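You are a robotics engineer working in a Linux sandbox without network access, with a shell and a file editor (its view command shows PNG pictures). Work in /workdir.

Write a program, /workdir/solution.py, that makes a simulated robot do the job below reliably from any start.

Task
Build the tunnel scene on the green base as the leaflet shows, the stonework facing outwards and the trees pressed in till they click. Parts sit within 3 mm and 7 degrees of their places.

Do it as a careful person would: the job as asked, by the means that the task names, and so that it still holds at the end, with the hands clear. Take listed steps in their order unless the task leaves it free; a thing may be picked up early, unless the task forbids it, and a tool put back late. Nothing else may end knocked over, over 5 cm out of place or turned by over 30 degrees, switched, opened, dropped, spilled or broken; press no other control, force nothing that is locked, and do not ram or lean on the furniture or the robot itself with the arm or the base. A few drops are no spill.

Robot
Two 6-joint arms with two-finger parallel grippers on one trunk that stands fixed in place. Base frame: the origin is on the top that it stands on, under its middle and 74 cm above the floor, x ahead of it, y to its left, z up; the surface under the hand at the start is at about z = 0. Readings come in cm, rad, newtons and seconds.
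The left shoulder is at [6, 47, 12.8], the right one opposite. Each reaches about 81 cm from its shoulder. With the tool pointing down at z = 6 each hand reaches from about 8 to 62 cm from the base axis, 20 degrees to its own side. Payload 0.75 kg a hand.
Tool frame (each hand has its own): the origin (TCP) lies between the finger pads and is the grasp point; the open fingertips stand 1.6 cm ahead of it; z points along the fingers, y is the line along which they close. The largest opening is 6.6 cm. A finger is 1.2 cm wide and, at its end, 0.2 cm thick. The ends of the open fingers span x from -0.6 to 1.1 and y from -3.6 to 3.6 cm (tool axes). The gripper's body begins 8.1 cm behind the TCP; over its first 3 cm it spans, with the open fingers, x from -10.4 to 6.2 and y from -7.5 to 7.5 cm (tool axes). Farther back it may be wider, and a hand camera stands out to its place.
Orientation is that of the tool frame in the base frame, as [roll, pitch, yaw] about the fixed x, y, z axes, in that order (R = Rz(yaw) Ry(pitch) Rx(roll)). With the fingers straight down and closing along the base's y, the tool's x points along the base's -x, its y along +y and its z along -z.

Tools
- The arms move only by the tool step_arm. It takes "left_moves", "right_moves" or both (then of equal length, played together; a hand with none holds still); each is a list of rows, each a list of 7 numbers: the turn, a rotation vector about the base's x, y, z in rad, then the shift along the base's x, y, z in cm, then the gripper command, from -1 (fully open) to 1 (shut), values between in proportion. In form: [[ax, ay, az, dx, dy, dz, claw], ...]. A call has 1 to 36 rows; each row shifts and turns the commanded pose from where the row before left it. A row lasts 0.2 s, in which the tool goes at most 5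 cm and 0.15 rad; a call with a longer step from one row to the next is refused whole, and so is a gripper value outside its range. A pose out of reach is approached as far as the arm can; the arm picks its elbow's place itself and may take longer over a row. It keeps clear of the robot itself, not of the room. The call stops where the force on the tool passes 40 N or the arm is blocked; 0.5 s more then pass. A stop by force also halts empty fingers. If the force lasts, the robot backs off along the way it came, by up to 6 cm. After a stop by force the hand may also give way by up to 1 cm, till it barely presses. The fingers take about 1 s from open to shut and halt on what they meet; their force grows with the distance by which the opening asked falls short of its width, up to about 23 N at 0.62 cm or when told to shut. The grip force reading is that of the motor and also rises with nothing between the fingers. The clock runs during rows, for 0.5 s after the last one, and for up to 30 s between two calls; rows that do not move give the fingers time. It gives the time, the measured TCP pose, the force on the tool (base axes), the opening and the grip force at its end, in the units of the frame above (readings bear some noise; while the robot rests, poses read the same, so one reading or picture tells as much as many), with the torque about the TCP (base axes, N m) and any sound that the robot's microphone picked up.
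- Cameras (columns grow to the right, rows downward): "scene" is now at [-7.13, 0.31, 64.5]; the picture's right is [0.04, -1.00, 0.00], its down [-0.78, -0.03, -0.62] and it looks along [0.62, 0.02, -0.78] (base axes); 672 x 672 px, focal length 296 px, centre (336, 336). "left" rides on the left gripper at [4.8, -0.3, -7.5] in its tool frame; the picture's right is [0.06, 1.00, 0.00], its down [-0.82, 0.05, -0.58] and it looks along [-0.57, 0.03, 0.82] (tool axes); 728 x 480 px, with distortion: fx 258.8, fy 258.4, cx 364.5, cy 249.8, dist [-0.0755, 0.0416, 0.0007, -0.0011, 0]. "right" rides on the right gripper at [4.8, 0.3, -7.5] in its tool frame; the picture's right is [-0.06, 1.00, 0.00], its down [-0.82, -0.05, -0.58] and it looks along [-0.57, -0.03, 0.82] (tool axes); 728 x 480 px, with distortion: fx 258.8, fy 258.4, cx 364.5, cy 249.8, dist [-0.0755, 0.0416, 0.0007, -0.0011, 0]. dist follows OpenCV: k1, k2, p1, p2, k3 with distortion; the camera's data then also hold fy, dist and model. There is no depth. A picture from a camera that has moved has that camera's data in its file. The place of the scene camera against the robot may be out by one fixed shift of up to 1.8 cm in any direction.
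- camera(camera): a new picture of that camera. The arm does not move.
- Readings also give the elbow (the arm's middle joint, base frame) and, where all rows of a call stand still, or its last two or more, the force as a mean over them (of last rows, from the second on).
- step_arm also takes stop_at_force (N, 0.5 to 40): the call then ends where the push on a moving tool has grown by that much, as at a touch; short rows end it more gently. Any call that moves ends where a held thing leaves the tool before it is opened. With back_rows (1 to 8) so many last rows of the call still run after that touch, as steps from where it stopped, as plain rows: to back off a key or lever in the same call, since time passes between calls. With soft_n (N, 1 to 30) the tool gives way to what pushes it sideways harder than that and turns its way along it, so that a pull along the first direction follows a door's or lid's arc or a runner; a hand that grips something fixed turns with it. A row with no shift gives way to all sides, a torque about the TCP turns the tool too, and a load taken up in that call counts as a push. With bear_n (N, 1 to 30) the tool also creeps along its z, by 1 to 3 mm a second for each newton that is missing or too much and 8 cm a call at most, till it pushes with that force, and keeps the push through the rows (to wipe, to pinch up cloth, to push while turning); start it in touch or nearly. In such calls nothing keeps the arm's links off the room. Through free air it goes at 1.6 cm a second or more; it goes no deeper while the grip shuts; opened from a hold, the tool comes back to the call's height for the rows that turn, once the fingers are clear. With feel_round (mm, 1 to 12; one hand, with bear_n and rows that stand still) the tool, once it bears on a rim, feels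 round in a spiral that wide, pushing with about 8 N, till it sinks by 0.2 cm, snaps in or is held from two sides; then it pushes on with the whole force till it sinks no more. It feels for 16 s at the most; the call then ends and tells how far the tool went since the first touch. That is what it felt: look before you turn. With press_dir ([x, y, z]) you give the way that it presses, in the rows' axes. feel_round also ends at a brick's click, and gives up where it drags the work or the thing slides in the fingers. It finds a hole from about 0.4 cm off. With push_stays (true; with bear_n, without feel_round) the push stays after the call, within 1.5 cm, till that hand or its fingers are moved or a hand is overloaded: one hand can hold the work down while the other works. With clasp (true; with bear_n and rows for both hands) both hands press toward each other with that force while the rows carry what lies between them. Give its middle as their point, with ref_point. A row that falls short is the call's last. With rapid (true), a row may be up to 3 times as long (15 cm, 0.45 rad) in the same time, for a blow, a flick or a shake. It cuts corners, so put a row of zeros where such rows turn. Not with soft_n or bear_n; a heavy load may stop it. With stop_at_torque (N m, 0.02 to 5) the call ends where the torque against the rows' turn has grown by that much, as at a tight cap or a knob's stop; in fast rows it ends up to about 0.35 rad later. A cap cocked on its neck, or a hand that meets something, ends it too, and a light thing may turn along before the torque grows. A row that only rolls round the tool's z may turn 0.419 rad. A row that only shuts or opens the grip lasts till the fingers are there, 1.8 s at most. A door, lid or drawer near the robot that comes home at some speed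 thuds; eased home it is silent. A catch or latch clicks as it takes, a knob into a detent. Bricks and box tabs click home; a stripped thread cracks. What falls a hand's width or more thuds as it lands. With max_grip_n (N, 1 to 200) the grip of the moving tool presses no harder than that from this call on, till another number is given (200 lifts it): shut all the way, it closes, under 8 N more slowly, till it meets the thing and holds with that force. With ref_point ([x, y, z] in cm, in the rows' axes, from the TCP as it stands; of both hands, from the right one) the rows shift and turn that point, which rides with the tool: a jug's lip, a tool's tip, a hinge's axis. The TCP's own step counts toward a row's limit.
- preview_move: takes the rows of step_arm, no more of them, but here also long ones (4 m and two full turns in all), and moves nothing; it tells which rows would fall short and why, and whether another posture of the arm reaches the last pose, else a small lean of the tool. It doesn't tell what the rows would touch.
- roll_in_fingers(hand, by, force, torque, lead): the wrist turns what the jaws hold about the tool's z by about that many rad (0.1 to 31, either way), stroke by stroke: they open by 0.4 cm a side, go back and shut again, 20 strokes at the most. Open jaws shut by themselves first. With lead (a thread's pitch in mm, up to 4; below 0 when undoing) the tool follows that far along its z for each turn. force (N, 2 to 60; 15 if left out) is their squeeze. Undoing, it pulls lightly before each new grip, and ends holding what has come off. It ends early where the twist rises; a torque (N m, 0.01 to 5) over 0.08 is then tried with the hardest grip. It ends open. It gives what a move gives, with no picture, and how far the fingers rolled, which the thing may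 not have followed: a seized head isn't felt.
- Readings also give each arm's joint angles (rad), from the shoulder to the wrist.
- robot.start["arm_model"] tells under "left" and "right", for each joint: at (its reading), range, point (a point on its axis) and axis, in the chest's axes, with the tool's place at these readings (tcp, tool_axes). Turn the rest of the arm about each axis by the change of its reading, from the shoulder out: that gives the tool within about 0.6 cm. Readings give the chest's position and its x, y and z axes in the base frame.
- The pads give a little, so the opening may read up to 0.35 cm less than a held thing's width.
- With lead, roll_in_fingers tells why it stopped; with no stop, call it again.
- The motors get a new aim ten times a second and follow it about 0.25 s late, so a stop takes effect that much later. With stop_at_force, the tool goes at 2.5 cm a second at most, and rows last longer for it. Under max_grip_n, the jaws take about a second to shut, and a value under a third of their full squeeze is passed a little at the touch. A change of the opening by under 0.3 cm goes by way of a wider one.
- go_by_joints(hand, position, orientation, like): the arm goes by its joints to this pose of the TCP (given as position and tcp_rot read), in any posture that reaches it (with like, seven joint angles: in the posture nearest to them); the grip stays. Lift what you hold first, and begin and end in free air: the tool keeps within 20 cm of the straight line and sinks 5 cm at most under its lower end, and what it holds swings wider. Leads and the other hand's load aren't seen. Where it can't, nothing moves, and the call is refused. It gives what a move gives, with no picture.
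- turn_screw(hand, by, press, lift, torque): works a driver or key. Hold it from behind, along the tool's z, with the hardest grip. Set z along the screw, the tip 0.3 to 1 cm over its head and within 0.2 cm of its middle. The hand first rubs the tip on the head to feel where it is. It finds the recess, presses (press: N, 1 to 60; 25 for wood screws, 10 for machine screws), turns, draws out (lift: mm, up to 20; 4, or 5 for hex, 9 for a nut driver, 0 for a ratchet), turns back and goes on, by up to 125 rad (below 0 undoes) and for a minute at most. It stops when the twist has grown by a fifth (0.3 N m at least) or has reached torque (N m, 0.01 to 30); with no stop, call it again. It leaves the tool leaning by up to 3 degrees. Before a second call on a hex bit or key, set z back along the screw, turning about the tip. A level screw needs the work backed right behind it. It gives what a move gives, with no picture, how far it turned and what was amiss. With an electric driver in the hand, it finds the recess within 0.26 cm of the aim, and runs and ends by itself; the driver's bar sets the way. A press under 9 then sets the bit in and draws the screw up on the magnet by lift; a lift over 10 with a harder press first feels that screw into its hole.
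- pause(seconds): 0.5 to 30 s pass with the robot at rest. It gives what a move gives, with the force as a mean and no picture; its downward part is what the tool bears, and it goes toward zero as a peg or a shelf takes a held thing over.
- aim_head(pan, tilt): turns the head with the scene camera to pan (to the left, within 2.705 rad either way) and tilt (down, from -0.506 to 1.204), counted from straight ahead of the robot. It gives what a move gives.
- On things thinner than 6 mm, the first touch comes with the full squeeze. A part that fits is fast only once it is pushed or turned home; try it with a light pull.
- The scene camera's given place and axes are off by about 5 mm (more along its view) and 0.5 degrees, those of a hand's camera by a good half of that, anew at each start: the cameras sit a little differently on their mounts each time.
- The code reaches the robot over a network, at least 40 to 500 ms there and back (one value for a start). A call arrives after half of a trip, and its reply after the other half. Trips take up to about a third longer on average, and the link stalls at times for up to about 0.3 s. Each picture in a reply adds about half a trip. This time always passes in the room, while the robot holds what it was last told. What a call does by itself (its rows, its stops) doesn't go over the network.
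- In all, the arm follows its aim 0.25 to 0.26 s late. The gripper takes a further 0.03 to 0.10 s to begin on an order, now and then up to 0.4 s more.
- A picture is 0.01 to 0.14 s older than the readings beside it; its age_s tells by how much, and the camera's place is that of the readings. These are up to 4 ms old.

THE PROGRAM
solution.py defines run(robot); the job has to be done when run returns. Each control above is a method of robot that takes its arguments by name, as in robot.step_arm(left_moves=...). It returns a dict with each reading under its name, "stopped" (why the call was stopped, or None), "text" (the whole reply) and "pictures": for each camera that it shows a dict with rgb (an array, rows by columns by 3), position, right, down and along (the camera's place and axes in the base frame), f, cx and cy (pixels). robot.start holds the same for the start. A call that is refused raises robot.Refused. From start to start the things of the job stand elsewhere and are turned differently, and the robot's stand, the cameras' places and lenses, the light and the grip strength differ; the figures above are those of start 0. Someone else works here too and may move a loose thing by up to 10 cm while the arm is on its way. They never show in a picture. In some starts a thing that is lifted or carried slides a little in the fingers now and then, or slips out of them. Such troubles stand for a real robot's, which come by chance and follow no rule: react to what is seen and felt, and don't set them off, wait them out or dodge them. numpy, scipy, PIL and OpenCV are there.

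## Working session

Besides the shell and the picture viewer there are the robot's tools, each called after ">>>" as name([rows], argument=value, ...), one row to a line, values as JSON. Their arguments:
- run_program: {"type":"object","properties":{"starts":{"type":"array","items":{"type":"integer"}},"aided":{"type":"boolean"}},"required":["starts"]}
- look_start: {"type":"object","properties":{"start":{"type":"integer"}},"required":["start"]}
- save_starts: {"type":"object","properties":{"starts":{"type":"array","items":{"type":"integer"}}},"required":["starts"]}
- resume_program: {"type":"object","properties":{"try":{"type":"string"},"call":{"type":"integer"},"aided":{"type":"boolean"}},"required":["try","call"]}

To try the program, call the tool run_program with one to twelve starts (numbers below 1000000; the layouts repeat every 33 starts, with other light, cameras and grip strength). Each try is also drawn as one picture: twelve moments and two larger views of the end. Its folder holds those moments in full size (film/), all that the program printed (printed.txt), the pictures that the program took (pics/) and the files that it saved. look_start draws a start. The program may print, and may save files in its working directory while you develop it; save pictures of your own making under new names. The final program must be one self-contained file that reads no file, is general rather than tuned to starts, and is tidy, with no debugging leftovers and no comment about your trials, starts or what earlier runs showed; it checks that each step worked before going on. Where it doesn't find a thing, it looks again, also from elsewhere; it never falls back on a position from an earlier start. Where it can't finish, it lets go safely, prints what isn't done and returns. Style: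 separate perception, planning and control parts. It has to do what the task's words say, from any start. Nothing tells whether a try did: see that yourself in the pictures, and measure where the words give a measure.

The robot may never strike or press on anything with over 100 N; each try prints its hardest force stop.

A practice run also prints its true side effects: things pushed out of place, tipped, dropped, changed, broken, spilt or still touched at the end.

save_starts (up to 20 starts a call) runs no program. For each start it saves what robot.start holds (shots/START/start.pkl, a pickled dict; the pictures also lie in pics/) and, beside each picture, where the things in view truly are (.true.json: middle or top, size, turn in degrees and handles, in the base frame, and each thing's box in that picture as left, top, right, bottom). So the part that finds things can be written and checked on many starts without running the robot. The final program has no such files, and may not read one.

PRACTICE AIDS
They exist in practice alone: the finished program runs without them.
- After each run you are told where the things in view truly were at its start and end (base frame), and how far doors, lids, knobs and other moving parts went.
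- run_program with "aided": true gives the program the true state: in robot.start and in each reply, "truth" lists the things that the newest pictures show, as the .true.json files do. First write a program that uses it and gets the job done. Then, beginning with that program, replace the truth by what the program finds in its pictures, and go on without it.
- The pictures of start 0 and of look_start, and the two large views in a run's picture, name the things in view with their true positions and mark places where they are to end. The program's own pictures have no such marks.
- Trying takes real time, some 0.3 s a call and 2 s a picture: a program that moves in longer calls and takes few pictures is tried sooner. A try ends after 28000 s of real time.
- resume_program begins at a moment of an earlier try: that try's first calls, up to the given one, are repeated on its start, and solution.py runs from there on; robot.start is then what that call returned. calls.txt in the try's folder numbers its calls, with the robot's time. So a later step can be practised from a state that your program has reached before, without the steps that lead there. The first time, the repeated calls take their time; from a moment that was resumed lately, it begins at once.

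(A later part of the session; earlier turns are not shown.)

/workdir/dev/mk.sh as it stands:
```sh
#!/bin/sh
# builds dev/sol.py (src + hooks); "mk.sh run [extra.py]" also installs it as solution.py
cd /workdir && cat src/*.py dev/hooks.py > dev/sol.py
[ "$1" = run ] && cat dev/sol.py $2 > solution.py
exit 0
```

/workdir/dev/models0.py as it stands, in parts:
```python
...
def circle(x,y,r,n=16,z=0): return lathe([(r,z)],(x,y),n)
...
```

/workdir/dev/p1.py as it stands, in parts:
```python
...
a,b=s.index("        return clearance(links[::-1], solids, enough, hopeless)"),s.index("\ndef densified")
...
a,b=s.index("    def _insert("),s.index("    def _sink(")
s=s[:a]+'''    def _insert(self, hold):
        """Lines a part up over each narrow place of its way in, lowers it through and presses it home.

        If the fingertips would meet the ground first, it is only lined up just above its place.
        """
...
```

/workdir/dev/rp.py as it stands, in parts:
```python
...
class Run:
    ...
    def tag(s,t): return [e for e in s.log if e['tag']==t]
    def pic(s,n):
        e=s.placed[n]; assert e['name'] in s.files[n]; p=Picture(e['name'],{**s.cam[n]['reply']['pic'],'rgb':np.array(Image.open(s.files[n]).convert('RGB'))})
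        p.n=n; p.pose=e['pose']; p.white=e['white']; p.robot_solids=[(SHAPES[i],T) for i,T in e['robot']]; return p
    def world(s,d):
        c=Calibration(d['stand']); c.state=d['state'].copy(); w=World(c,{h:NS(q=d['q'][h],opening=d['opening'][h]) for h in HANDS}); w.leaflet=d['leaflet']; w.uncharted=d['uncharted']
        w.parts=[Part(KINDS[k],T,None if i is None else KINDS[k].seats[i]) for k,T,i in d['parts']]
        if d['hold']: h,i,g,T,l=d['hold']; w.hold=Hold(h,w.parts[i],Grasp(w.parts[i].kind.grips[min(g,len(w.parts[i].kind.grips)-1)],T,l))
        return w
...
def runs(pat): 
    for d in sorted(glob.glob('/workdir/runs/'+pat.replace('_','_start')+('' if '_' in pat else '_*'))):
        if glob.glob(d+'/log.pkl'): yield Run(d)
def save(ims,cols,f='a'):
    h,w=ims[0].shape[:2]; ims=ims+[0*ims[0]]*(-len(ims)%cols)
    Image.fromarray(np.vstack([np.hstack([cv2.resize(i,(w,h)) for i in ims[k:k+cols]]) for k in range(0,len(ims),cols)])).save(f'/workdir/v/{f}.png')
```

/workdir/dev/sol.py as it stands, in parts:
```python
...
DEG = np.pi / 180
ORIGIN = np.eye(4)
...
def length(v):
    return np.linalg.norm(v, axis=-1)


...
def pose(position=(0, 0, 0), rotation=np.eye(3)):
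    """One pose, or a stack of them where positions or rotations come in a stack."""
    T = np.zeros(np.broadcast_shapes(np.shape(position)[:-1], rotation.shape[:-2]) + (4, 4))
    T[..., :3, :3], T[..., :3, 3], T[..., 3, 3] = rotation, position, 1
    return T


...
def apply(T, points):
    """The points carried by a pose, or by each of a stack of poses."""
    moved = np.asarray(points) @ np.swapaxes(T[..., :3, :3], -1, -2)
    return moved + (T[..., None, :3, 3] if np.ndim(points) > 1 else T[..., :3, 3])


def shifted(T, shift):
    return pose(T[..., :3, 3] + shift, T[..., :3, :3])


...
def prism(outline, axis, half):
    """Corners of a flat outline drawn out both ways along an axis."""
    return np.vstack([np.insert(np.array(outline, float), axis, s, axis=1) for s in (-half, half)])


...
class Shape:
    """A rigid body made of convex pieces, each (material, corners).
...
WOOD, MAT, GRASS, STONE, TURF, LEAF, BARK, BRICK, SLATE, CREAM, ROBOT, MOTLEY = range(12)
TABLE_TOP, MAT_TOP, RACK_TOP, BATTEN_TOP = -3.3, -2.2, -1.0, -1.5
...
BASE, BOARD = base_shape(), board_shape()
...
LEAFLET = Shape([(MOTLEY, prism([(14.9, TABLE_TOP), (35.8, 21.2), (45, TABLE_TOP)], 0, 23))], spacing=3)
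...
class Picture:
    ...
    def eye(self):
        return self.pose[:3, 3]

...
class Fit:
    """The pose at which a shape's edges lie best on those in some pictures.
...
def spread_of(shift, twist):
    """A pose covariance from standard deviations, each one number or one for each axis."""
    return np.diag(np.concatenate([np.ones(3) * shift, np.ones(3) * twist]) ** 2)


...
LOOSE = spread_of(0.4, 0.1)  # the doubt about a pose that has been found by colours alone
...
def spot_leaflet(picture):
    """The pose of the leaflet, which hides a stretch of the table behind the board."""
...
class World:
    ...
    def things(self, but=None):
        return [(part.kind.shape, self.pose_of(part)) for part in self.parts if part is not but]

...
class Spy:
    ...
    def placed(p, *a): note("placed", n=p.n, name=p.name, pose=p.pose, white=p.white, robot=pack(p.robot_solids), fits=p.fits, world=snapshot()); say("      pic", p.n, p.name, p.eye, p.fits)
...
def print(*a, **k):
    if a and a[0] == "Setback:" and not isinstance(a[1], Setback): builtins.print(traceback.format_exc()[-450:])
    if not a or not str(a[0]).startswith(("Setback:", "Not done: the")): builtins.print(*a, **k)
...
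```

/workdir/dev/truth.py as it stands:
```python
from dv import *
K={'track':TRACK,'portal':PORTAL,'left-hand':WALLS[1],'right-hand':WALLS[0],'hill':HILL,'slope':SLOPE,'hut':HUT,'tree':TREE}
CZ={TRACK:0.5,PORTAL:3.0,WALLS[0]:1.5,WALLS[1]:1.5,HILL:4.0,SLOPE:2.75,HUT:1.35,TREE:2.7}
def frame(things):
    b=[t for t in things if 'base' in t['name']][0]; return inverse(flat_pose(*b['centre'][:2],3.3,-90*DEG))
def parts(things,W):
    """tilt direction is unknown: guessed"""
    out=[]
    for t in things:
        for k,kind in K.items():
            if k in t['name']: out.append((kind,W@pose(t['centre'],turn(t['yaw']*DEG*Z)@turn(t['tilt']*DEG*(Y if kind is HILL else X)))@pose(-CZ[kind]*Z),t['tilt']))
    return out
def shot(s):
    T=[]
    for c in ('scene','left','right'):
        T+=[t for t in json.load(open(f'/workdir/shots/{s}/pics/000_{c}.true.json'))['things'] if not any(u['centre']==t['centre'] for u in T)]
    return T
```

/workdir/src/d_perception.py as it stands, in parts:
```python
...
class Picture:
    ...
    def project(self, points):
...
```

View /workdir/v/a.png

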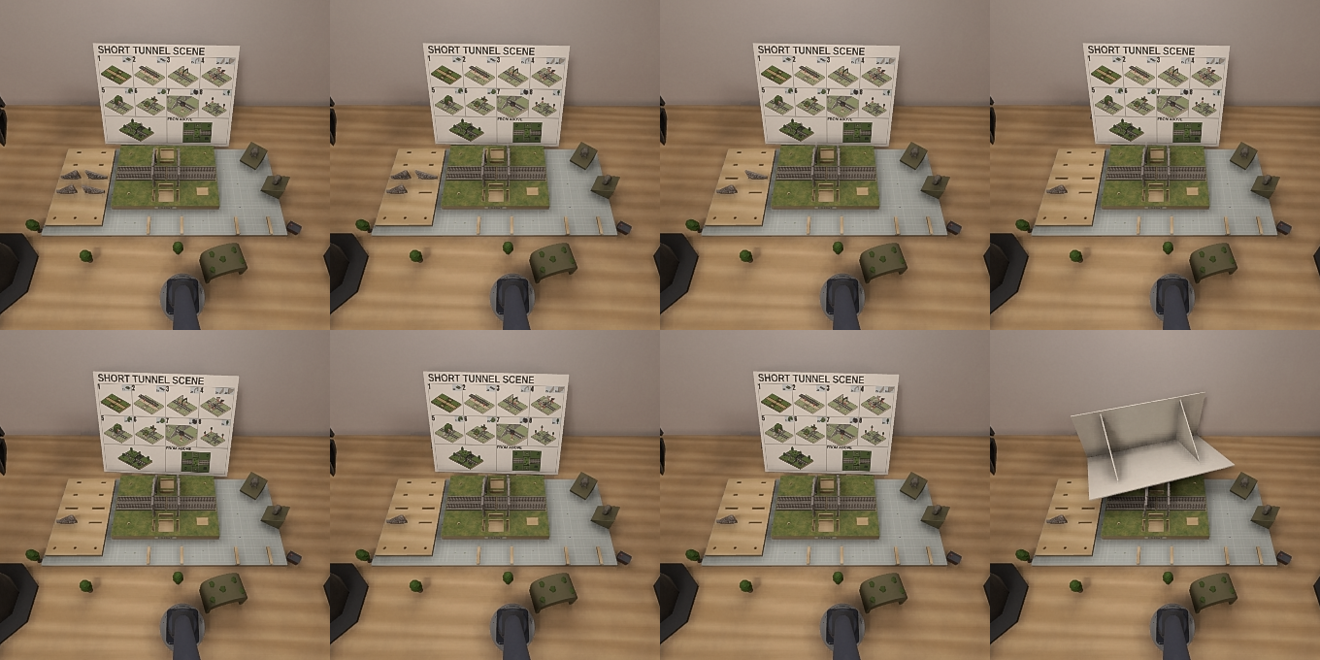

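```bash
cd /workdir/dev && cat > t81.py <<'E'
from rp import *
import sys
for pat in sys.argv[1:]:
  for r in runs(pat):
    last=None; out=[]
    for n in r.cam:
        for t in r.cam[n]['reply'].get('truth',[]) or []:
            if 'leaflet' in t['name']:
                v=(*np.round(t['centre'],1),t.get('yaw'),t.get('tilt'))
                if v!=last: out.append((n,r.cam[n]['reply'].get('t') or r.placed.get(n,{}).get('t'),[float(x) if x is not None else None for x in v])); 
                last=v; size=t.get('size')
    print(r.name,out[:6],size)
E
./py t81.py 026 025 | cut -c1-400
```

```text
026_231 [(189, 1313.5, [62.7, -5.7, 13.3, -91.0, 0.0])] [42.0, 19.3, 26.5]
026_233 [] [42.0, 19.3, 26.5]
026_236 [(257, 1564.8, [53.8, 5.4, 13.3, -92.0, 0.0])] [42.0, 19.3, 26.5]
026_238 [(145, 1061.7, [57.4, 4.5, 13.3, -91.0, 0.0]), (177, 1261.0, [57.8, 4.9, 13.3, -93.0, 0.0]), (199, 1422.4, [58.2, 4.7, 13.3, -92.0, 0.0]), (232, 1608.0, [55.2, -8.3, 13.3, -90.0, 0.0]), (240, 1671.1, [54.5, -4.3, 13.7, -90.0, 3.0]), (241, 1674.3, [51.1, 8.8, 15.4, -90.0, 17.0])] [42.0, 19.3, 26.5]
026_240 [(174, 1365.7, [57.5, 4.5, 13.3, -90.0, 0.0]), (212, 1622.2, [57.9, 4.5, 13.3, -89.0, 0.0]), (240, 1812.0, [58.2, 4.8, 13.3, -88.0, 0.0]), (263, 1954.1, [58.2, 4.9, 13.3, -88.0, 0.0]), (399, 2854.8, [58.4, 4.9, 13.3, -88.0, 0.0]), (480, 3369.0, [58.0, 6.7, 13.3, -89.0, 0.0])] [42.0, 19.3, 26.5]
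026_243 [(449, 3132.8, [60.0, 8.3, 13.3, -91.0, 0.0])] [42.0, 19.3, 26.5]
026_245 [(183, 1309.8, [63.1, -0.7, 13.3, -92.0, 0.0])] [42.0, 19.3, 26.5]
026_248 [(127, 907.0, [63.6, 1.5, 13.3, -89.0, 0.0])] [42.0, 19.3, 26.5]
026_251 [(235, 1562.3, [62.9, 14.0, 13.3, -89.0, 0.0])] [42.0, 19.3, 26.5]
026_254 [(128, 1103.1, [58.2, -3.2, 13.3, -92.0, 0.0])] [42.0, 19.3, 26.5]
026_257 [(195, 1668.4, [63.3, 1.1, 13.3, -91.0, 0.0])] [42.0, 19.3, 26.5]
026_261 [] [42.0, 19.3, 26.5]
025_217 [(170, 1329.0, [62.7, -3.9, 13.3, -88.0, 0.0])] [42.0, 19.3, 26.5]
025_218 [(145, 985.1, [62.9, 14.0, 13.3, -89.0, 0.0])] [42.0, 19.3, 26.5]
025_219 [(176, 1282.3, [53.7, -2.3, 13.3, -90.0, 0.0])] [42.0, 19.3, 26.5]
025_220 [(181, 1283.3, [52.5, 4.5, 13.3, -90.0, 0.0])] [42.0, 19.3, 26.5]
025_221 [(162, 1113.1, [58.2, -3.2, 13.3, -92.0, 0.0])] [42.0, 19.3, 26.5]
025_222 [] [42.0, 19.3, 26.5]
025_223 [(207, 1670.2, [57.5, -0.7, 13.3, -91.0, 0.0])] [42.0, 19.3, 26.5]
025_225 [(185, 1268.0, [62.4, -1.9, 13.3, -91.0, 0.0])] [42.0, 19.3, 26.5]
025_226 [(132, 860.7, [57.5, 4.5, 13.3, -90.0, 0.0]), (182, 1203.2, [57.7, 4.4, 13.3, -90.0, 0.0])] [42.0, 19.3, 26.5]
025_227 [(193, 1428.0, [52.9, 4.6, 13.3, -89.0, 0.0])] [42.0, 19.3, 26.5]
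025_228 [(191, 1403.7, [52.9, 0.8, 13.3, -90.0, 0.0])] [42.0, 19.3, 26.5]
025_230 [(184, 1274.8, [58.4, -2.0, 13.3, -90.0, 0.0])] [42.0, 19.3, 26.5]
```

```bash
cd /workdir/dev
cat > t82.py <<'E'
from rp import *
r=Run('026_238')
p=r.pic(116); w=r.world(r.tag('measure')[0]['world'])
print(w.leaflet[:3,3])
im=np.array(Image.open(r.files[116]).convert('RGB'))
x0,y0,s=230,180,6
c=cv2.resize(im[y0:y0+130,x0:x0+180],None,fx=s,fy=s,interpolation=cv2.INTER_CUBIC)
for q in p.project(apply(w.leaflet,LEAFLET.corners)):
    cv2.circle(c,(int((q[0]-x0+.5)*s),int((q[1]-y0+.5)*s)),4,(255,0,0),-1)
Image.fromarray(c).save('/workdir/v/a.png')
E
./py t82.py; grep -n "class Picture" -A48 ../src/d_perception.py
```

```text
33:class Picture:
34-    """One picture with its lens, its place in the world, and the robot's parts that may be in view."""
35-
36-    def __init__(self, name, data):
37-        self.name = name
38-        self.light = cv2.GaussianBlur((data["rgb"].astype(np.float32) + 8) ** 2, (0, 0), 0.6)
39-        self.size = np.array(self.light.shape[1::-1])
40-        self.focal = np.array([data["f"], data.get("fy", data["f"])], float)
41-        self.centre = np.array([data["cx"], data["cy"]]) - 0.5
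42-        self.distortion = np.array(data.get("dist", np.zeros(5)), float)
43-        axes = np.column_stack([data["right"], data["down"], data["along"]])
44-        self.reported = pose(data["position"], turn(rotvec(axes)))
45-        self.pose, self.white, self.robot_solids = self.reported, PLAIN_WHITE, []
46-
47-    @property
48-    def eye(self):
49-        return self.pose[:3, 3]
50-
51-    def project(self, points):
52-        local = (points - self.eye) @ self.pose[:3, :3]
53-        x, y = np.clip(local[:, :2] / np.maximum(local[:, 2:], 1e-3), -9, 9).T
54-        k1, k2, p1, p2, k3 = self.distortion
55-        r = x * x + y * y
56-        gain = 1 + r * (k1 + r * (k2 + r * k3))
57-        bent = [x * gain + 2 * p1 * x * y + p2 * (r + 2 * x * x), y * gain + p1 * (r + 2 * y * y) + 2 * p2 * x * y]
58-        return np.column_stack(bent) * self.focal + self.centre
59-
60-    def frames(self, pixels, border=3):
61-        return ((pixels > border) & (pixels < self.size - 1 - border)).all(-1)
62-
63-    def sample(self, pixels):
64-        """The light at a two-dimensional array of pixel positions."""
65-        return cv2.remap(self.light, pixels.astype(np.float32), None, cv2.INTER_LINEAR, borderMode=cv2.BORDER_REPLICATE)
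66-
67-    def tints(self, light):
68-        return np.log(light) @ np.float32([[3, 0, 1], [-3, -3, 1], [0, 3, 1]]) / 6 - self.white
69-
70-    def sees(self, points, solids):
71-        """Which points lie in the picture with nothing before them."""
72-        rays = points - self.eye
73-        hit = cast(solids + self.robot_solids, self.eye, rays)[0]
74-        return self.frames(self.project(points)) & ((1 - hit) * length(rays) < 0.15)
75-
76-    def outline(self, shape, T, solids):
77-        """The edge points of a shape that should show, and on which side of each its material lies.
78-
79-        The side is 1 for the left, -1 for the right, and 0 for both, as at a crease.
80-        """
81-        eye = apply(inverse(T), self.eye)Traceback (most recent call last):
  File "/workdir/dev/t82.py", line 4, in <module>
    print(w.leaflet[:3,3])
    ~~~~~^^^^^^^^^^^^^^^^^
  File "/workdir/dev/sol.py", line 2467, in print
    if a and a[0] == "Setback:" and not isinstance(a[1], Setback): builtins.print(traceback.format_exc()[-450:])
             ^^^^^^^^^^^^^^^^^^
ValueError: The truth value of an array with more than one element is ambiguous. Use a.any() or a.all()
```

View /workdir/v/a.png

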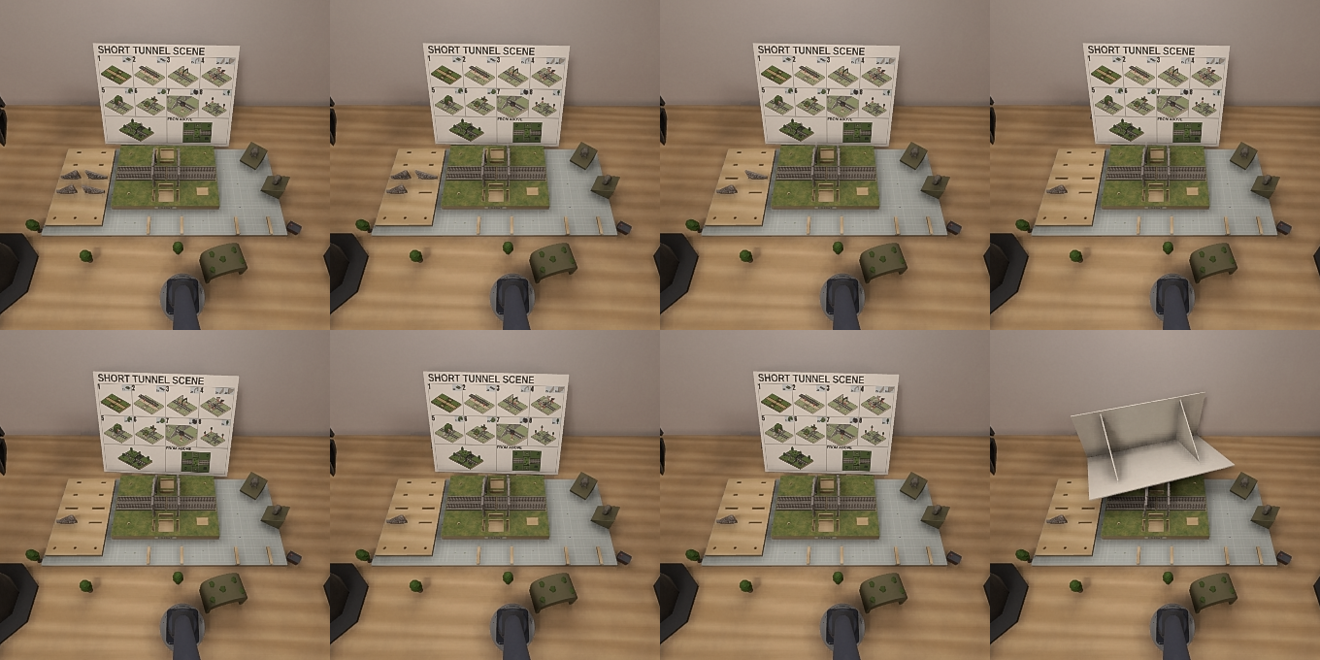

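```bash
cd /workdir/dev && sed -i 's/if a and a\[0\] == "Setback:"/if a and isinstance(a[0], str) and a[0] == "Setback:"/' hooks.py && grep -n '"Setback:"' hooks.py && ./mk.sh && ./py t82.py
```

```text
75:    if a and isinstance(a[0], str) and a[0] == "Setback:" and not isinstance(a[1], Setback): builtins.print(traceback.format_exc()[-450:])
76:    if not a or not str(a[0]).startswith(("Setback:", "Not done: the")): builtins.print(*a, **k)
[-0.5  0.   0. ]
```

View /workdir/v/a.png

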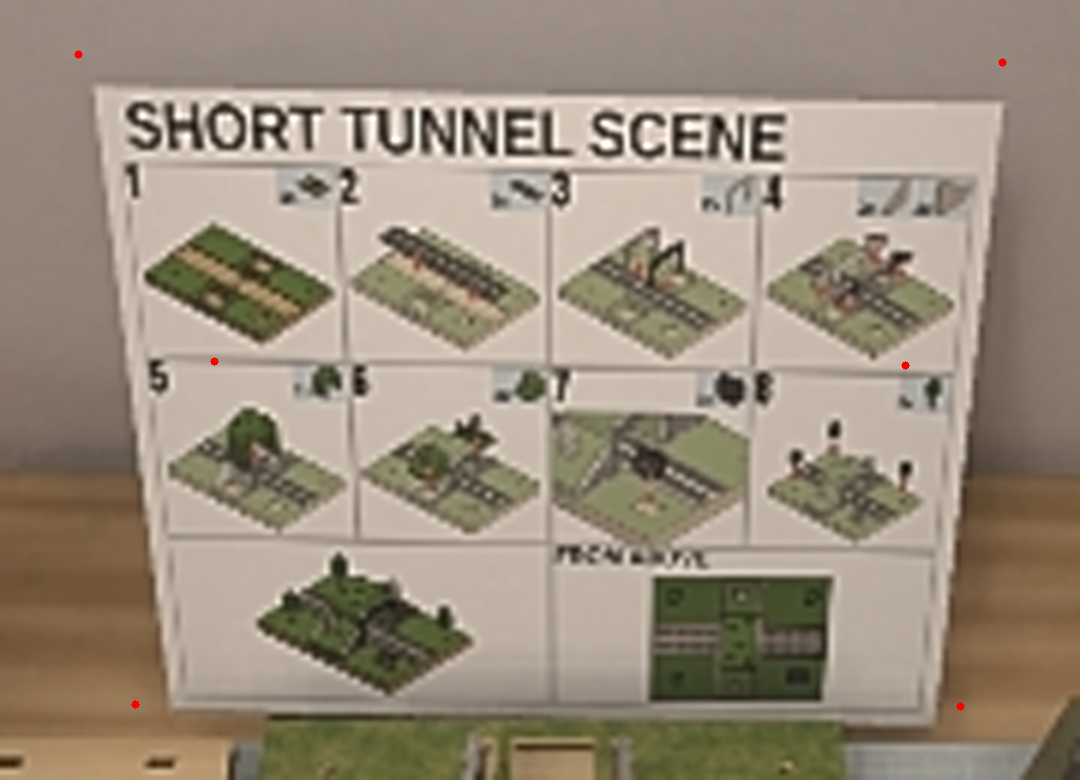

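```bash
cd /workdir/dev && cat >> t82.py <<'E'
def ray(u,v):
    px=np.array([u/s+x0-.5,v/s+y0-.5]); d=np.append((px-p.centre)/p.focal,1); return p.pose[:3,:3]@d
for (a,b,zs) in (((95,85),(1004,102),(20,21.2,22,23.2,24,25)),((173,710),(935,725),(-3.3,-3,-2.5))):
    for z in zs:
        A,B=[p.eye+ray(*k)*(z-p.eye[2])/ray(*k)[2] for k in (a,b)]
        print(z,np.round(A,1),np.round(B,1),round(length(A-B),1))
E
./py t82.py; cat > t83.py <<'E'
from rp import *
seen={}
for pat in ('017','018','019','020','021','022','023','024','025','026'):
  for r in runs(pat):
    k=int(r.name.split('_')[1])%33
    if r.W is None: continue
    vs=[(n,t) for n in r.cam for t in r.cam[n]['reply'].get('truth',[]) or [] if 'leaflet' in t['name']]
    if not vs: continue
    ms=r.tag('measure'); est=ms[0]['world']['leaflet'][0,3] if ms else np.nan
    a,b=[np.array([*apply(r.W,t['centre'])[:2],t['yaw']+90]) for _,t in (vs[0],vs[-1])]
    seen.setdefault(k,[]).append((r.name,np.round(a,1).tolist(),float(est),round(float(abs(a-b).max()),1)))
for k in sorted(seen): print(k,seen[k][0][1],[(x[0],x[2],x[3]) for x in seen[k]][:6], len({tuple(x[1]) for x in seen[k]}))
E
./py t83.py | cut -c1-220
```

```text
[-0.5  0.   0. ]
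20 [-22.9  35.2  20. ] [22.6 34.4 20. ] 45.6
21.2 [-22.2  33.   21.2] [22.1 32.1 21.2] 44.3
22 [-21.7  31.5  22. ] [21.7 30.7 22. ] 43.4
23.2 [-20.9  29.2  23.2] [21.1 28.4 23.2] 42.1
24 [-20.4  27.7  24. ] [20.8 26.9 24. ] 41.2
25 [-19.8  25.8  25. ] [20.3 25.1 25. ] 40.1
-3.3 [-21.4  14.5  -3.3] [20.9 13.6 -3.3] 42.3
-3 [-21.3  14.2  -3. ] [20.9 13.3 -3. ] 42.1
-2.5 [-21.1  13.8  -2.5] [20.7 12.9 -2.5] 41.8
0 [5.2, 23.6, -1.0] [('017_132', 5.0, 0.0), ('020_165', 5.0, 0.0), ('026_231', 5.0, 0.0)] 1
1 [-1.1, 23.8, -2.0] [('017_133', -1.5, 0.0), ('020_166', -1.5, 0.0)] 1
2 [0.9, 24.1, 0.0] [('024_200', 0.5, 0.0)] 1
3 [0.8, 23.8, 2.0] [('024_201', 0.5, 0.0)] 1
4 [1.4, 23.7, 2.0] [('024_202', 1.0, 0.0)] 1
5 [-0.8, 24.1, -1.0] [('017_137', -1.5, 0.0), ('026_236', -1.5, 0.0)] 2
6 [0.0, 23.4, 0.0] [('024_204', -0.5, 0.0)] 1
7 [0.0, 23.3, -1.0] [('017_139', -0.5, 0.0), ('020_172', -0.5, 0.0), ('026_238', -0.5, 181.0)] 1
9 [0.0, 23.4, 0.0] [('026_240', -0.5, 2.2)] 1
10 [0.3, 23.8, -3.0] [('017_142', 0.0, 0.0), ('020_175', 0.0, 0.0), ('024_208', 0.0, 0.0)] 1
11 [-0.4, 23.6, 2.0] [('024_209', -1.0, 0.0)] 1
12 [1.1, 23.6, -2.0] [('017_144', 0.5, 0.0), ('020_177', 0.5, 0.0), ('026_243', 0.5, 0.0)] 3
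13 [-2.3, 24.0, -1.0] [('017_145', -2.5, 0.0), ('020_178', -3.0, 0.0)] 1
14 [0.2, 24.0, -2.0] [('024_212', 0.0, 0.0), ('026_245', 0.0, 0.0)] 1
15 [-0.1, 23.6, 0.0] [('017_147', 0.0, 0.0), ('020_180', 0.0, 0.0)] 2
16 [0.0, 23.0, -1.0] [('024_214', -0.5, 0.0)] 1
17 [-2.0, 24.5, 1.0] [('024_215', -2.5, 0.0), ('026_248', -2.5, 0.0)] 1
18 [1.2, 24.4, 1.0] [('024_216', 1.0, 0.0)] 1
19 [3.4, 23.6, 2.0] [('020_184', 3.5, 0.0), ('025_217', 3.0, 0.0)] 1
20 [-4.5, 23.4, 1.0] [('025_218', -5.0, 0.0), ('026_251', -5.5, 0.0)] 1
21 [1.8, 24.6, 0.0] [('025_219', 1.5, 0.0)] 1
22 [0.0, 23.4, 0.0] [('025_220', 0.0, 0.0)] 1
23 [2.7, 24.1, -2.0] [('025_221', 2.5, 0.0), ('026_254', 2.5, 0.0)] 1
25 [0.2, 23.6, -1.0] [('017_157', 0.0, 0.0), ('020_190', 0.0, 0.0), ('025_223', 0.0, 0.0)] 2
26 [3.4, 24.0, -1.0] [('017_158', 3.0, 0.0), ('020_191', 3.0, 0.0), ('026_257', 3.0, 0.0)] 1
27 [1.4, 23.3, -1.0] [('025_225', 1.5, 0.0)] 1
28 [0.0, 23.4, 0.0] [('025_226', -0.5, 0.2)] 1
29 [-5.1, 23.8, 1.0] [('025_227', -5.5, 0.0)] 1
30 [-1.3, 23.8, 0.0] [('025_228', -1.5, 0.0)] 1
31 [3.9, 23.7, 0.0] [('017_163', 3.5, 0.0), ('020_196', 3.5, 0.0)] 1
32 [1.5, 24.3, 0.0] [('025_230', 1.0, 0.0)] 1
```

```bash
cd /workdir && sed -n 1,32p src/d_perception.py && sed -n 76,305p src/d_perception.py
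```

```text
# ======================================================================================
# Perception: pictures and edge fitting
# ======================================================================================
# A tint is (log red/green, log blue/green, log brightness), counted from the colour of the mat.
# For each material: its mean tint, the spread of the tint, and how the hues drift with brightness.

TINTS = {
    WOOD: ((0.18, -0.235, -0.15), (0.040, 0.040, 0.33), (-0.14, 0.11)),
    MAT: ((0.00, 0.00, -0.08), (0.016, 0.018, 0.33), (0.00, 0.01)),
    GRASS: ((-0.025, -0.50, -0.43), (0.036, 0.036, 0.26), (0.08, 0.10)),
    STONE: ((0.11, -0.07, -0.65), (0.032, 0.036, 0.42), (-0.05, 0.10)),
    TURF: ((0.085, -0.27, -0.85), (0.025, 0.038, 0.33), (-0.01, 0.05)),
    LEAF: ((-0.205, -0.72, -1.09), (0.052, 0.085, 0.30), (-0.08, 0.22)),
    BARK: ((0.215, -0.15, -1.10), (0.035, 0.042, 0.33), (-0.08, 0.09)),
    BRICK: ((0.32, -0.20, -1.30), (0.070, 0.055, 0.35), (-0.05, 0.08)),
    SLATE: ((0.035, 0.055, -0.80), (0.022, 0.030, 0.27), (-0.05, 0.08)),
    CREAM: ((0.11, -0.17, -0.45), (0.030, 0.035, 0.35), (-0.03, 0.05)),
    ROBOT: ((0.10, -0.08, -1.52), (0.050, 0.075, 0.45), (-0.03, 0.02)),
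}
TINT_MEAN, TINT_SPREAD, TINT_DRIFT = (np.array(column, np.float32) for column in zip(*TINTS.values()))
PLAIN_WHITE = np.array([0.0, -0.04, 5.15], np.float32)


def tint_misfit(tints, material):
    """Squared distance of tints from a material's, in units of its spread."""
    off = tints - TINT_MEAN[material]
    off[..., :2] -= off[..., 2:] * TINT_DRIFT[material]
    return (off / TINT_SPREAD[material]) ** 2 @ np.ones(3, np.float32)


    def outline(self, shape, T, solids):
        """The edge points of a shape that should show, and on which side of each its material lies.

        The side is 1 for the left, -1 for the right, and 0 for both, as at a crease.
        """
        eye = apply(inverse(T), self.eye)
        toward = eye - shape.points
        left, right = (toward * shape.left).sum(1) > 0, (toward * shape.right).sum(1) > 0
        side = left.astype(int) - (right & ~shape.marked)
        crease = left & shape.sharp & (shape.material != LEAF) & (shape.material != ROBOT)
        index = np.flatnonzero((side != 0) | crease)
        index = index[self.frames(self.project(apply(T, shape.points[index])))]
        depth = length(toward[index])
        rays = -toward[index] @ T[:3, :3].T
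        clear = (1 - shape.cast(eye, -toward[index])[0]) * depth < 0.05
        clear &= (1 - cast(solids, self.eye, rays)[0]) * depth < 0.12
        beside = unit(np.cross(rays, shape.tangents[index] @ T[:3, :3].T)) * depth[:, None] * 4 / self.focal[0]
        robot = [solid for solid in self.robot_solids if ROBOT not in shape.materials]
        clear &= (cast(robot, self.eye, np.vstack([rays + beside, rays - beside]))[0] > 1).reshape(2, -1).all(0)
        return index[clear], side[index[clear]]

    def match_edges(self, shape, T, index, side, reach):
        """Searches across each edge point, `reach` pixels either way, for the edge in the picture.

        Gives the pixels found, the edge normals, how good each find is, and each point's share of the outline.
        A close view counts in coarser pixels, since it shows more detail than the shapes have.
        """
        points = apply(T, shape.points[index])
        pixels = self.project(points)
        zoom = np.maximum(self.focal[0] / 16 / length(points - self.eye), 1)[:, None]
        along = (self.project(points + 0.01 * shape.tangents[index] @ T[:3, :3].T) - pixels) * 100 / zoom
        share = np.minimum(length(along) * shape.lengths[index] / 4, 1) * np.where(side == 0, 0.5, 1)
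        along = unit(along) * zoom
        outward = along @ [[0, 1], [-1, 0]] * np.where(side < 0, -1, 1)[:, None]
        step = 0.5 if reach <= 6 else 1.0
        flank = round(2 / step)
        offsets = step * np.arange(-round(reach / step) - flank, round(reach / step) + flank + 1)
        lines = pixels[:, None] + offsets[:, None] * outward[:, None]
        light = sum(self.sample(lines + k * along[:, None]) for k in (-1.4, 0, 1.4)) / 3
        slope = np.linalg.norm(np.gradient(light, step, axis=1), axis=2)
        tints = self.tints(light)
        likeness = 1 / (1 + tint_misfit(tints, shape.material[index, None]) / 12) ** 2
        inner, outer = likeness[:, :-2 * flank], likeness[:, 2 * flank:]
        before, here, after = (slope[:, flank + k:len(offsets) - flank + k] for k in (-1, 0, 1))
        contrast = np.linalg.norm((tints[:, :-2 * flank] - tints[:, 2 * flank:]) * (2.5, 2.0, 1.0), axis=2)
        crispness = here / light[:, flank:-flank].mean(2)
        fitting = np.where(side[:, None] == 0, 0.15 + 0.6 * np.minimum(inner, outer),
                           0.1 + 0.3 * inner + 0.9 * np.sqrt(np.maximum(inner - outer, 0)))
        quality = (np.clip(contrast / 0.25 - 0.15, 0, 1) * crispness / (crispness + 0.15) * fitting
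                   * ((here >= before) & (here > after)))
        offsets = offsets[flank:-flank]
        best = np.arange(len(index)), (quality * np.exp(-(offsets / reach) ** 2)).argmax(1)
        curve = np.minimum(before[best] - 2 * here[best] + after[best], -1e-6)
        offset = offsets[best[1]] + step * np.clip(0.5 * (before[best] - after[best]) / curve, -1, 1)
        return pixels + offset[:, None] * outward, outward / zoom ** 2, np.minimum(2 * quality[best], 1), share


class Fit:
    """The pose at which a shape's edges lie best on those in some pictures.

    It starts at `start` and is drawn toward `expected`, whose covariance is `spread`. Afterwards `spread` is
    the covariance of the result, `extent` tells how much outline was in view and `agreement` which share of
    it was found.
    """

    def __init__(self, shape, pictures, solids, expected, spread, reaches, start=None):
        self.pose = expected if start is None else start
        stiffness = np.linalg.inv(spread)
        self.spread, self.agreement, self.extent = spread, 0.0, 0.0
        outlined = None
        for reach in reaches:
            if outlined is None or np.abs(gap(self.pose, outlined) * np.repeat([1, shape.radius], 3)).max() > 0.12:
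                outlined = self.pose
                outlines = [(picture, *picture.outline(shape, self.pose, solids)) for picture in pictures]
            matches = [(picture, shape.points[index], *picture.match_edges(shape, self.pose, index, side, reach))
                       for picture, index, side in outlines if len(index)]
            for tolerance in np.maximum(reach * np.array([1.0, 0.6, 0.4]), 1.0):
                self._improve(matches, expected, stiffness, tolerance)
        self.trusted = self.agreement > 0.45 and self.extent > 20

    def _improve(self, matches, expected, stiffness, tolerance):
        """One step of robust least squares."""
        H, g = stiffness.copy(), stiffness @ gap(expected, self.pose)
        agreeing = self.extent = 0.0
        for picture, points, found, normals, quality, share in matches:
            points = apply(self.pose, points)
            across = (picture.project((points + 1e-3 * np.eye(4, 3, -1)[:, None]).reshape(-1, 3)).reshape(4, -1, 2)
                      * normals).sum(2)
            by_shift = (across[1:] - across[0]).T * 1e3
            J = np.hstack([by_shift, np.cross(points - self.pose[:3, 3], by_shift)])
            miss = (found * normals).sum(1) - across[0]
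            weight = quality * share / (1 + (miss / tolerance) ** 2) ** 2 / tolerance ** 2
            H += J.T @ (J * weight[:, None])
            g += J.T @ (weight * miss)
            agreeing += (np.minimum(2 * quality, 1) * share * np.exp(-(miss / 1.3) ** 2)).sum()
            self.extent += share.sum()
        self.spread = np.linalg.inv(H)
        self.pose = nudged(self.pose, self.spread @ g)
        self.agreement = agreeing / max(self.extent, 1)


def spread_of(shift, twist):
    """A pose covariance from standard deviations, each one number or one for each axis."""
    return np.diag(np.concatenate([np.ones(3) * shift, np.ones(3) * twist]) ** 2)


# ======================================================================================
# Perception: where the robot and its cameras truly are
# ======================================================================================

def spot_base(picture, expected, reach, sweep, things=()):
    """Looks for the pattern of the base's top in a plan view around the expected pose; gives (pose, likeness)."""
    cell = 0.25
    xs, ys = np.arange(-66, 67) * cell, np.arange(-50, 51) * cell
    pattern = BASE.on_marked_top(grid(xs, ys, 0.0).reshape(-1, 3)).reshape(len(ys), -1).astype(np.float32) * 2 - 1
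    pattern = cv2.GaussianBlur(pattern, (0, 0), 1.2)
    extra = round(reach / cell)
    span = np.arange(-72 - extra, 73 + extra) * cell
    points = apply(expected, grid(span, span, 0.0).reshape(-1, 3))
    tints = picture.tints(picture.sample(picture.project(points).reshape(len(span), -1, 2)))
    green = np.clip((-tints[..., 1] - 1.2 * tints[..., 0] - 0.3) / 0.12, -1, 1)
    green = (green * picture.sees(points, list(things)).reshape(green.shape)).astype(np.float32)
    middle, best = (len(span) - 1) / 2, (expected, -1.0)
    for yaw in np.arange(-sweep, sweep + 1e-6, 2 * DEG):
        upright = cv2.warpAffine(green, cv2.getRotationMatrix2D((middle, middle), yaw / DEG, 1), green.shape)
        _, score, _, (i, j) = cv2.minMaxLoc(cv2.matchTemplate(upright, pattern, cv2.TM_CCORR) / abs(pattern).sum())
        if score > best[1]:
            best = expected @ flat_pose(0, 0, 0, yaw) @ flat_pose(span[i] - xs[0], span[j] - ys[0]), score
    return best


class Calibration:
    """A Gaussian belief about the arms' joint errors and footings, the cameras' mounts and the base's place.

    Each arm also has a drift: a small further joint error that holds only near the present posture.
    """

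    DRIFT = 0.0012
    FIRST = {"left": 0, "right": 24, "scene": 48, "base": 54}

    def __init__(self, stand):
        """`stand` is a rough pose of the robot's frame in the world."""
        self.stand = stand
        arm = ([0.025, 0.012, 0.015, 0.05, 0.05, 0.05] + [self.DRIFT] * 6
               + [1.6, 1.6, 0.2, 0.006, 0.006, 0.001] + [0.25] * 3 + [0.004] * 3)
        self.state = np.zeros(60)
        self.spread = np.diag(np.square(2 * arm + [1.2] * 3 + [0.012] * 3 + [0.3, 0.3, 0.005, 0.0003, 0.0003, 0.015]))
        self.postures = {}

    def _values(self, name, group, state):
        first = self.FIRST[name] + 6 * group
        return (self.state if state is None else state)[..., first:first + 6]

    def joint_errors(self, hand, state=None):
        return self._values(hand, 0, state) + self._values(hand, 1, state)

    def footing(self, hand, state=None):
        return nudged(self.stand @ SHOULDER[hand], self._values(hand, 2, state))

    def trunk(self):
        return shifted(self.stand, np.mean([self._values(hand, 2, None)[:3] for hand in HANDS], 0))

    def base(self, state=None):
        return nudged(ORIGIN, self._values("base", 0, state))

    def tool(self, hand, q, state=None):
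        """The true tool pose at the given joint readings."""
        return self.footing(hand, state) @ tool_pose(q + self.joint_errors(hand, state))

    def readings(self, hand, T, least_elbow=0.0):
        """The joint readings at which the tool truly has the given pose."""
        q = joint_angles(inverse(self.footing(hand)) @ T, least_elbow) - self.joint_errors(hand)
        return (q + np.pi) % (2 * np.pi) - np.pi

    def camera(self, picture, state=None):
        if picture.name == "scene":
            return nudged(self.stand @ picture.reported, self._values("scene", 0, state))
        mount = nudged(CAMERA_MOUNT[picture.name], self._values(picture.name, 3, state))
        return self.tool(picture.name, self.postures[picture.name], state) @ mount

    def note_posture(self, picture):
        """Takes the joint readings from a hand camera's reported place; the drift fades with the way gone."""
        hand = picture.name
        q = joint_angles(inverse(SHOULDER[hand]) @ picture.reported @ inverse(CAMERA_MOUNT[hand]))
        keep = np.ones(60)
        self._values(hand, 1, keep)[:] = np.exp(-length(q - self.postures.get(hand, q)) - 0.02)
        self.state *= keep
        self.spread = self.spread * np.outer(keep, keep) + np.diag((1 - keep ** 2) * self.DRIFT ** 2)
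        self.postures[hand] = q

    def loosen_base(self, shift):
        """Allows for the base having been pushed by about so much."""
        self.spread[54:, 54:] += spread_of((shift, shift, 0), (0, 0, shift / 12))

    def _apparent(self, picture, body):
        """Where a body seems to be from the picture's present place, and how that depends on the state."""
        states = self.state + 1e-5 * np.eye(61, 60, -1)
        poses = picture.pose @ inverse(self.camera(picture, states)) @ body(states)
        return poses[0], gap(poses[1:], poses[0]).T * 1e5

    def doubt(self, picture, body, points):
        """By how many pixels points of a body may lie off their expected places."""
        T, J = self._apparent(picture, body)
        sizes, axes = np.linalg.eigh(J @ self.spread @ J.T)
        pixels = picture.project(apply(T, points))
        moved = picture.project(apply(nudged(T, (axes * np.sqrt(abs(sizes))).T), points).reshape(-1, 3))
        off = np.sqrt(((moved.reshape(6, -1, 2) - pixels) ** 2).sum((0, 2)))[picture.frames(pixels)]
        return np.median(off) if len(off) else 0.0

    def observe(self, picture, shape, body, solids, reaches, slack, start=None):
        """Fits a shape whose pose is body(state) and, if its edges agree, learns from the fit.

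        `slack` is how far, in cm, a fit may err as a whole.
        """
        expected, J = self._apparent(picture, body)
        loose = spread_of(slack, slack / 15)
        before = J @ self.spread @ J.T + loose
        fit = Fit(shape, [picture], solids, expected, before, reaches, start)
        if fit.trusted:
            prior = self.state.copy()
            for _ in range(3):
                T, J = self._apparent(picture, body)
                total = J @ self.spread @ J.T + loose
                gain = self.spread @ J.T @ np.linalg.inv(total)
                self.state = prior + gain @ (gap(fit.pose, T) + J @ (self.state - prior))
            after = np.linalg.inv(np.linalg.inv(fit.spread) - np.linalg.inv(before) + np.linalg.inv(total))
            self.spread = self.spread - gain @ (total - after) @ gain.T
            self.spread = (self.spread + self.spread.T) / 2
            picture.pose = self.camera(picture)
        return fit
```

```bash
cd /workdir/dev && cat > t84.py <<'E'
from rp import *
import time
SHEET = Shape([(CREAM, prism([(-9.5, TABLE_TOP), (5.6, 23.2), (9.7, TABLE_TOP)], 0, 21))], spacing=1)
res=[]
for pat in ('020','024','025','026'):
  for r in runs(pat):
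    vs=[(n,t) for n in r.cam for t in r.cam[n]['reply'].get('truth',[]) or [] if 'leaflet' in t['name']]
    if not vs: continue
    t=vs[0][1]; a=np.array([*apply(r.W,t['centre'])[:2],t['yaw']+90])
    ns=[n for n,e in r.placed.items() if e['name']=='scene' and n in r.files]
    out=[]
    for n in ns[:2]+ns[-1:]:
        p=r.pic(n); ms=[e for e in r.tag('measure') if e['t']<=r.placed[n]['t']]
        solids=r.world(ms[-1]['world']).things() if ms else []
        solids=solids+[(BASE,ORIGIN),(BOARD,ORIGIN)]
        rough=shifted(spot_leaflet(p),(0.4,23.8,0)); t0=time.time()
        f=Fit(SHEET,[p],solids,rough,spread_of((0.7,0.5,0.01),(0.001,0.001,0.03)),(6,4,3,2))
        e=np.array([*f.pose[:2,3],np.arctan2(f.pose[1,0],f.pose[0,0])/DEG])-a
        out.append(f"n{n} {np.round(e,1)} r{rough[0,3]-a[0]:.1f} ag {f.agreement:.2f} {f.extent:.0f}")
    print(r.name,' | '.join(out))
E
./py t84.py | cut -c1-220
```

```text
020_165 n2 [ 0.   0.2 -0.1] r0.2 ag 0.47 132 | n13 [0.  0.2 0. ] r0.2 ag 0.47 134 | n211 [ 0.  -0.2 -0.1] r0.2 ag 0.54 116
020_166 n2 [ 0.  -0.5  1. ] r-0.0 ag 0.56 134 | n13 [ 0.  -0.5  0.9] r-0.0 ag 0.56 134 | n211 [ 0.  -0.4  0.9] r-0.0 ag 0.55 128
020_172 n2 [-0.  -0.2 -0. ] r-0.1 ag 0.58 114 | n13 [-0.  -0.2 -0.2] r-0.1 ag 0.58 113 | n258 [-0.  -0.2 -0.3] r-0.1 ag 0.64 112
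020_175 n2 [ 0.3 -0.3  3.1] r0.1 ag 0.44 137 | n13 [ 0.3 -0.3  3. ] r0.1 ag 0.43 137 | n263 [-0.  -0.5  2.2] r0.1 ag 0.46 123
020_177 n2 [ 0.1 -0.1  1.8] r-0.1 ag 0.52 135 | n13 [ 0.1 -0.1  1.8] r-0.1 ag 0.52 135 | n200 [ 0.1 -0.2  1.6] r-0.1 ag 0.53 125
020_178 n2 [ 0.  -0.7  0.1] r-0.3 ag 0.49 146 | n13 [ 0.  -0.7  0. ] r-0.3 ag 0.48 146 | n215 [ 0.  -0.4  0.5] r-0.3 ag 0.59 137
020_180 n2 [-0.   0.2  0.5] r0.4 ag 0.49 136 | n13 [0.  0.2 0.4] r0.4 ag 0.49 136 | n229 [ 0.  -0.  -0.1] r0.4 ag 0.52 124
020_184 n2 [ 0.   0.2 -0.6] r0.5 ag 0.45 114 | n13 [-0.   0.2 -0.7] r0.5 ag 0.45 115 | n246 [-0.  -0.  -0.4] r-0.0 ag 0.56 108
020_190 n2 [0.1 0.3 0.2] r0.2 ag 0.49 129 | n13 [0.1 0.3 0.1] r0.2 ag 0.50 129 | n198 [ 0.1 -0.   0. ] r0.2 ag 0.54 113
020_191 n2 [-0.2 -0.3  1. ] r-0.0 ag 0.51 127 | n13 [-0.2 -0.3  0.9] r-0.0 ag 0.50 127 | n198 [-0.2 -0.2  1.1] r-0.5 ag 0.59 120
020_196 n2 [ 0.1  0.  -0.7] r-0.0 ag 0.51 135 | n13 [ 0.1  0.  -0.6] r-0.0 ag 0.53 136 | n214 [ 0.  -0.  -0.4] r-0.0 ag 0.64 125
024_200 n2 [-0.1 -0.9  0.2] r-0.0 ag 0.52 130 | n13 [-0.  -0.8  0.2] r-0.0 ag 0.51 130 | n179 [-0.  -0.6  0.6] r-0.0 ag 0.58 123
024_201 n2 [ 0.1 -0.3 -0.4] r0.1 ag 0.55 130 | n13 [ 0.  -0.4 -0.4] r0.1 ag 0.55 131 | n181 [ 0.1 -0.2  0.1] r0.1 ag 0.64 121
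024_202 n2 [ 0.  -0.2 -1.9] r-0.0 ag 0.49 144 | n13 [ 0.  -0.2 -1.8] r-0.0 ag 0.49 144 | n193 [ 0.  -0.1 -0.6] r-0.0 ag 0.54 130
024_204 n2 [-0.  -0.1 -0.1] r-0.1 ag 0.56 138 | n13 [ 0.  -0.1  0. ] r0.4 ag 0.54 138 | n257 [-0.  -0.  -0.2] r-0.1 ag 0.62 125
024_208 n2 [ 0.1 -0.2  2.5] r0.1 ag 0.47 124 | n13 [ 0.1 -0.2  2.7] r0.1 ag 0.48 124 | n207 [-0.  -0.3  2. ] r-0.4 ag 0.46 113
024_209 n2 [-0.1 -0.  -1.4] r-0.2 ag 0.46 132 | n13 [-0.1 -0.  -1.2] r-0.2 ag 0.46 132 | n221 [-0.  -0.1 -1. ] r-0.2 ag 0.54 113
024_212 n2 [ 0.2 -0.3  2.1] r0.2 ag 0.52 142 | n13 [ 0.1 -0.4  2.1] r0.2 ag 0.53 142 | n207 [-0.  -0.4  1.3] r-0.3 ag 0.63 126
024_214 n2 [-0.1  0.1 -0. ] r-0.1 ag 0.49 112 | n13 [-0.   0.1 -0. ] r0.4 ag 0.50 112 | n219 [-0.  -0.  -0.1] r-0.1 ag 0.63 112
024_215 n2 [ 0.1 -0.8 -0.8] r-0.1 ag 0.50 139 | n13 [ 0.  -0.8 -0.7] r-0.1 ag 0.51 139 | n204 [ 0.  -0.6  0. ] r-0.1 ag 0.64 130
024_216 n2 [ 0.1 -1.1 -0.8] r0.2 ag 0.49 142 | n13 [ 0.  -1.1 -0.7] r0.2 ag 0.47 139 | n204 [-0.  -0.4  0.7] r0.2 ag 0.58 134
025_217 n2 [ 0.  -0.  -1.4] r-0.0 ag 0.54 124 | n13 [-0.  -0.1 -1. ] r-0.0 ag 0.54 114 | n217 [-0.  -0.1 -0.5] r-0.0 ag 0.58 111
025_218 n2 [-0.2  0.4  1.1] r-0.1 ag 0.51 119 | n13 [-0.2  0.4  1. ] r-0.1 ag 0.51 119 | n197 [-0.3  0.2  1.5] r-0.6 ag 0.59 107
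025_219 n2 [-0.1 -1.3 -0.2] r0.1 ag 0.47 129 | n13 [-0.1 -1.3 -0.1] r0.1 ag 0.47 129 | n190 [-0.  -1.   0.6] r0.1 ag 0.44 122
025_220 n2 [ 0.1 -0.2 -0. ] r0.4 ag 0.44 126 | n13 [ 0.1 -0.2  0.3] r0.4 ag 0.46 125 | n203 [ 0.  -0.1 -1. ] r-0.1 ag 0.44 121
025_221 n2 [ 0.1 -0.6  1.6] r0.2 ag 0.50 135 | n13 [ 0.1 -0.7  1.6] r0.2 ag 0.49 135 | n198 [-0.  -0.7  1.4] r0.2 ag 0.50 126
025_223 n2 [0.1 0.  1.1] r0.2 ag 0.58 141 | n13 [0.1 0.  1. ] r0.2 ag 0.59 141 | n231 [0.1 0.  0.6] r0.2 ag 0.59 128
025_225 n2 [ 0.1  0.2 -0.4] r0.5 ag 0.46 117 | n13 [ 0.1  0.2 -0.4] r0.5 ag 0.45 117 | n211 [ 0.1  0.  -0.3] r0.5 ag 0.56 109
025_226 n2 [-0.1  0.2  0. ] r-0.1 ag 0.53 137 | n13 [-0.1  0.2 -0. ] r-0.1 ag 0.52 137 | n193 [ 0.1  0.2 -0.3] r-0.1 ag 0.60 128
025_227 n2 [-0.  -0.6 -1.1] r-0.0 ag 0.46 129 | n13 [-0.1 -0.6 -1.1] r-0.0 ag 0.47 129 | n208 [-0.  -0.6 -0.7] r-0.0 ag 0.48 121
025_228 n2 [ 0.  -0.6 -0.2] r0.2 ag 0.54 140 | n13 [-0.  -0.6 -0.1] r0.2 ag 0.54 140 | n216 [-0.  -0.6 -0.2] r0.2 ag 0.51 132
025_230 n2 [ 0.  -0.8  0. ] r-0.1 ag 0.52 142 | n13 [-0.  -0.8  0.1] r-0.1 ag 0.52 142 | n198 [-0.  -0.9 -0.1] r-0.1 ag 0.52 130
026_231 n2 [0.1 0.1 0.7] r0.2 ag 0.45 128 | n13 [ 0.1 -0.2  0.1] r0.2 ag 0.46 114 | n236 [ 0.1 -0.2 -0.2] r0.2 ag 0.56 110
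026_236 n2 [ 0.1 -1.5  1.5] r-0.2 ag 0.50 130 | n13 [ 0.1 -1.5  1.6] r-0.2 ag 0.50 130 | n312 [ 0.  -1.  -0.2] r-0.2 ag 0.40 124
026_238 n2 [-0.   0.1 -0.4] r-0.1 ag 0.47 112 | n13 [-0.1  0.1 -0.3] r-0.1 ag 0.47 111 | n419 [18.8  0.5  0.3] r20.4 ag 0.09 119
026_240 n2 [-0.1  0.2 -0.2] r-0.1 ag 0.51 137 | n13 [-0.1  0.2 -0.3] r-0.1 ag 0.52 137 | n568 [-2.2 -0.   0.2] r-2.1 ag 0.55 136
026_243 n2 [-0.1 -2.5  0.8] r-0.3 ag 0.51 130 | n13 [-0.1 -2.5  0.5] r-0.3 ag 0.51 130 | n574 [ 0.6 -2.5  0.8] r-0.3 ag 0.39 123
026_245 n2 [ 0.2 -0.1  2.1] r0.2 ag 0.50 133 | n13 [ 0.1 -0.1  2.3] r0.2 ag 0.51 133 | n312 [ 0.  -0.1  2. ] r0.2 ag 0.59 124
026_248 n2 [-0.  -0.8 -0.9] r-0.1 ag 0.51 139 | n13 [-0.  -0.8 -0.9] r-0.1 ag 0.52 139 | n242 [ 0.  -0.6 -0.4] r-0.1 ag 0.55 129
026_251 n2 [-0.3  0.1  1.4] r-0.6 ag 0.53 120 | n13 [-0.3  0.1  1.5] r-0.6 ag 0.52 120 | n319 [-0.3 -0.1  1.3] r-0.6 ag 0.56 110
026_254 n2 [ 0.1 -0.6  1.8] r0.2 ag 0.50 134 | n13 [ 0.  -0.6  1.9] r0.2 ag 0.50 134 | n277 [-0.  -0.6  1.9] r-0.3 ag 0.56 125
026_257 n2 [-0.2 -0.1  1.3] r-0.0 ag 0.56 127 | n13 [-0.2 -0.1  1.1] r-0.0 ag 0.55 127 | n228 [-0.2  0.   0.8] r-0.0 ag 0.66 119
```

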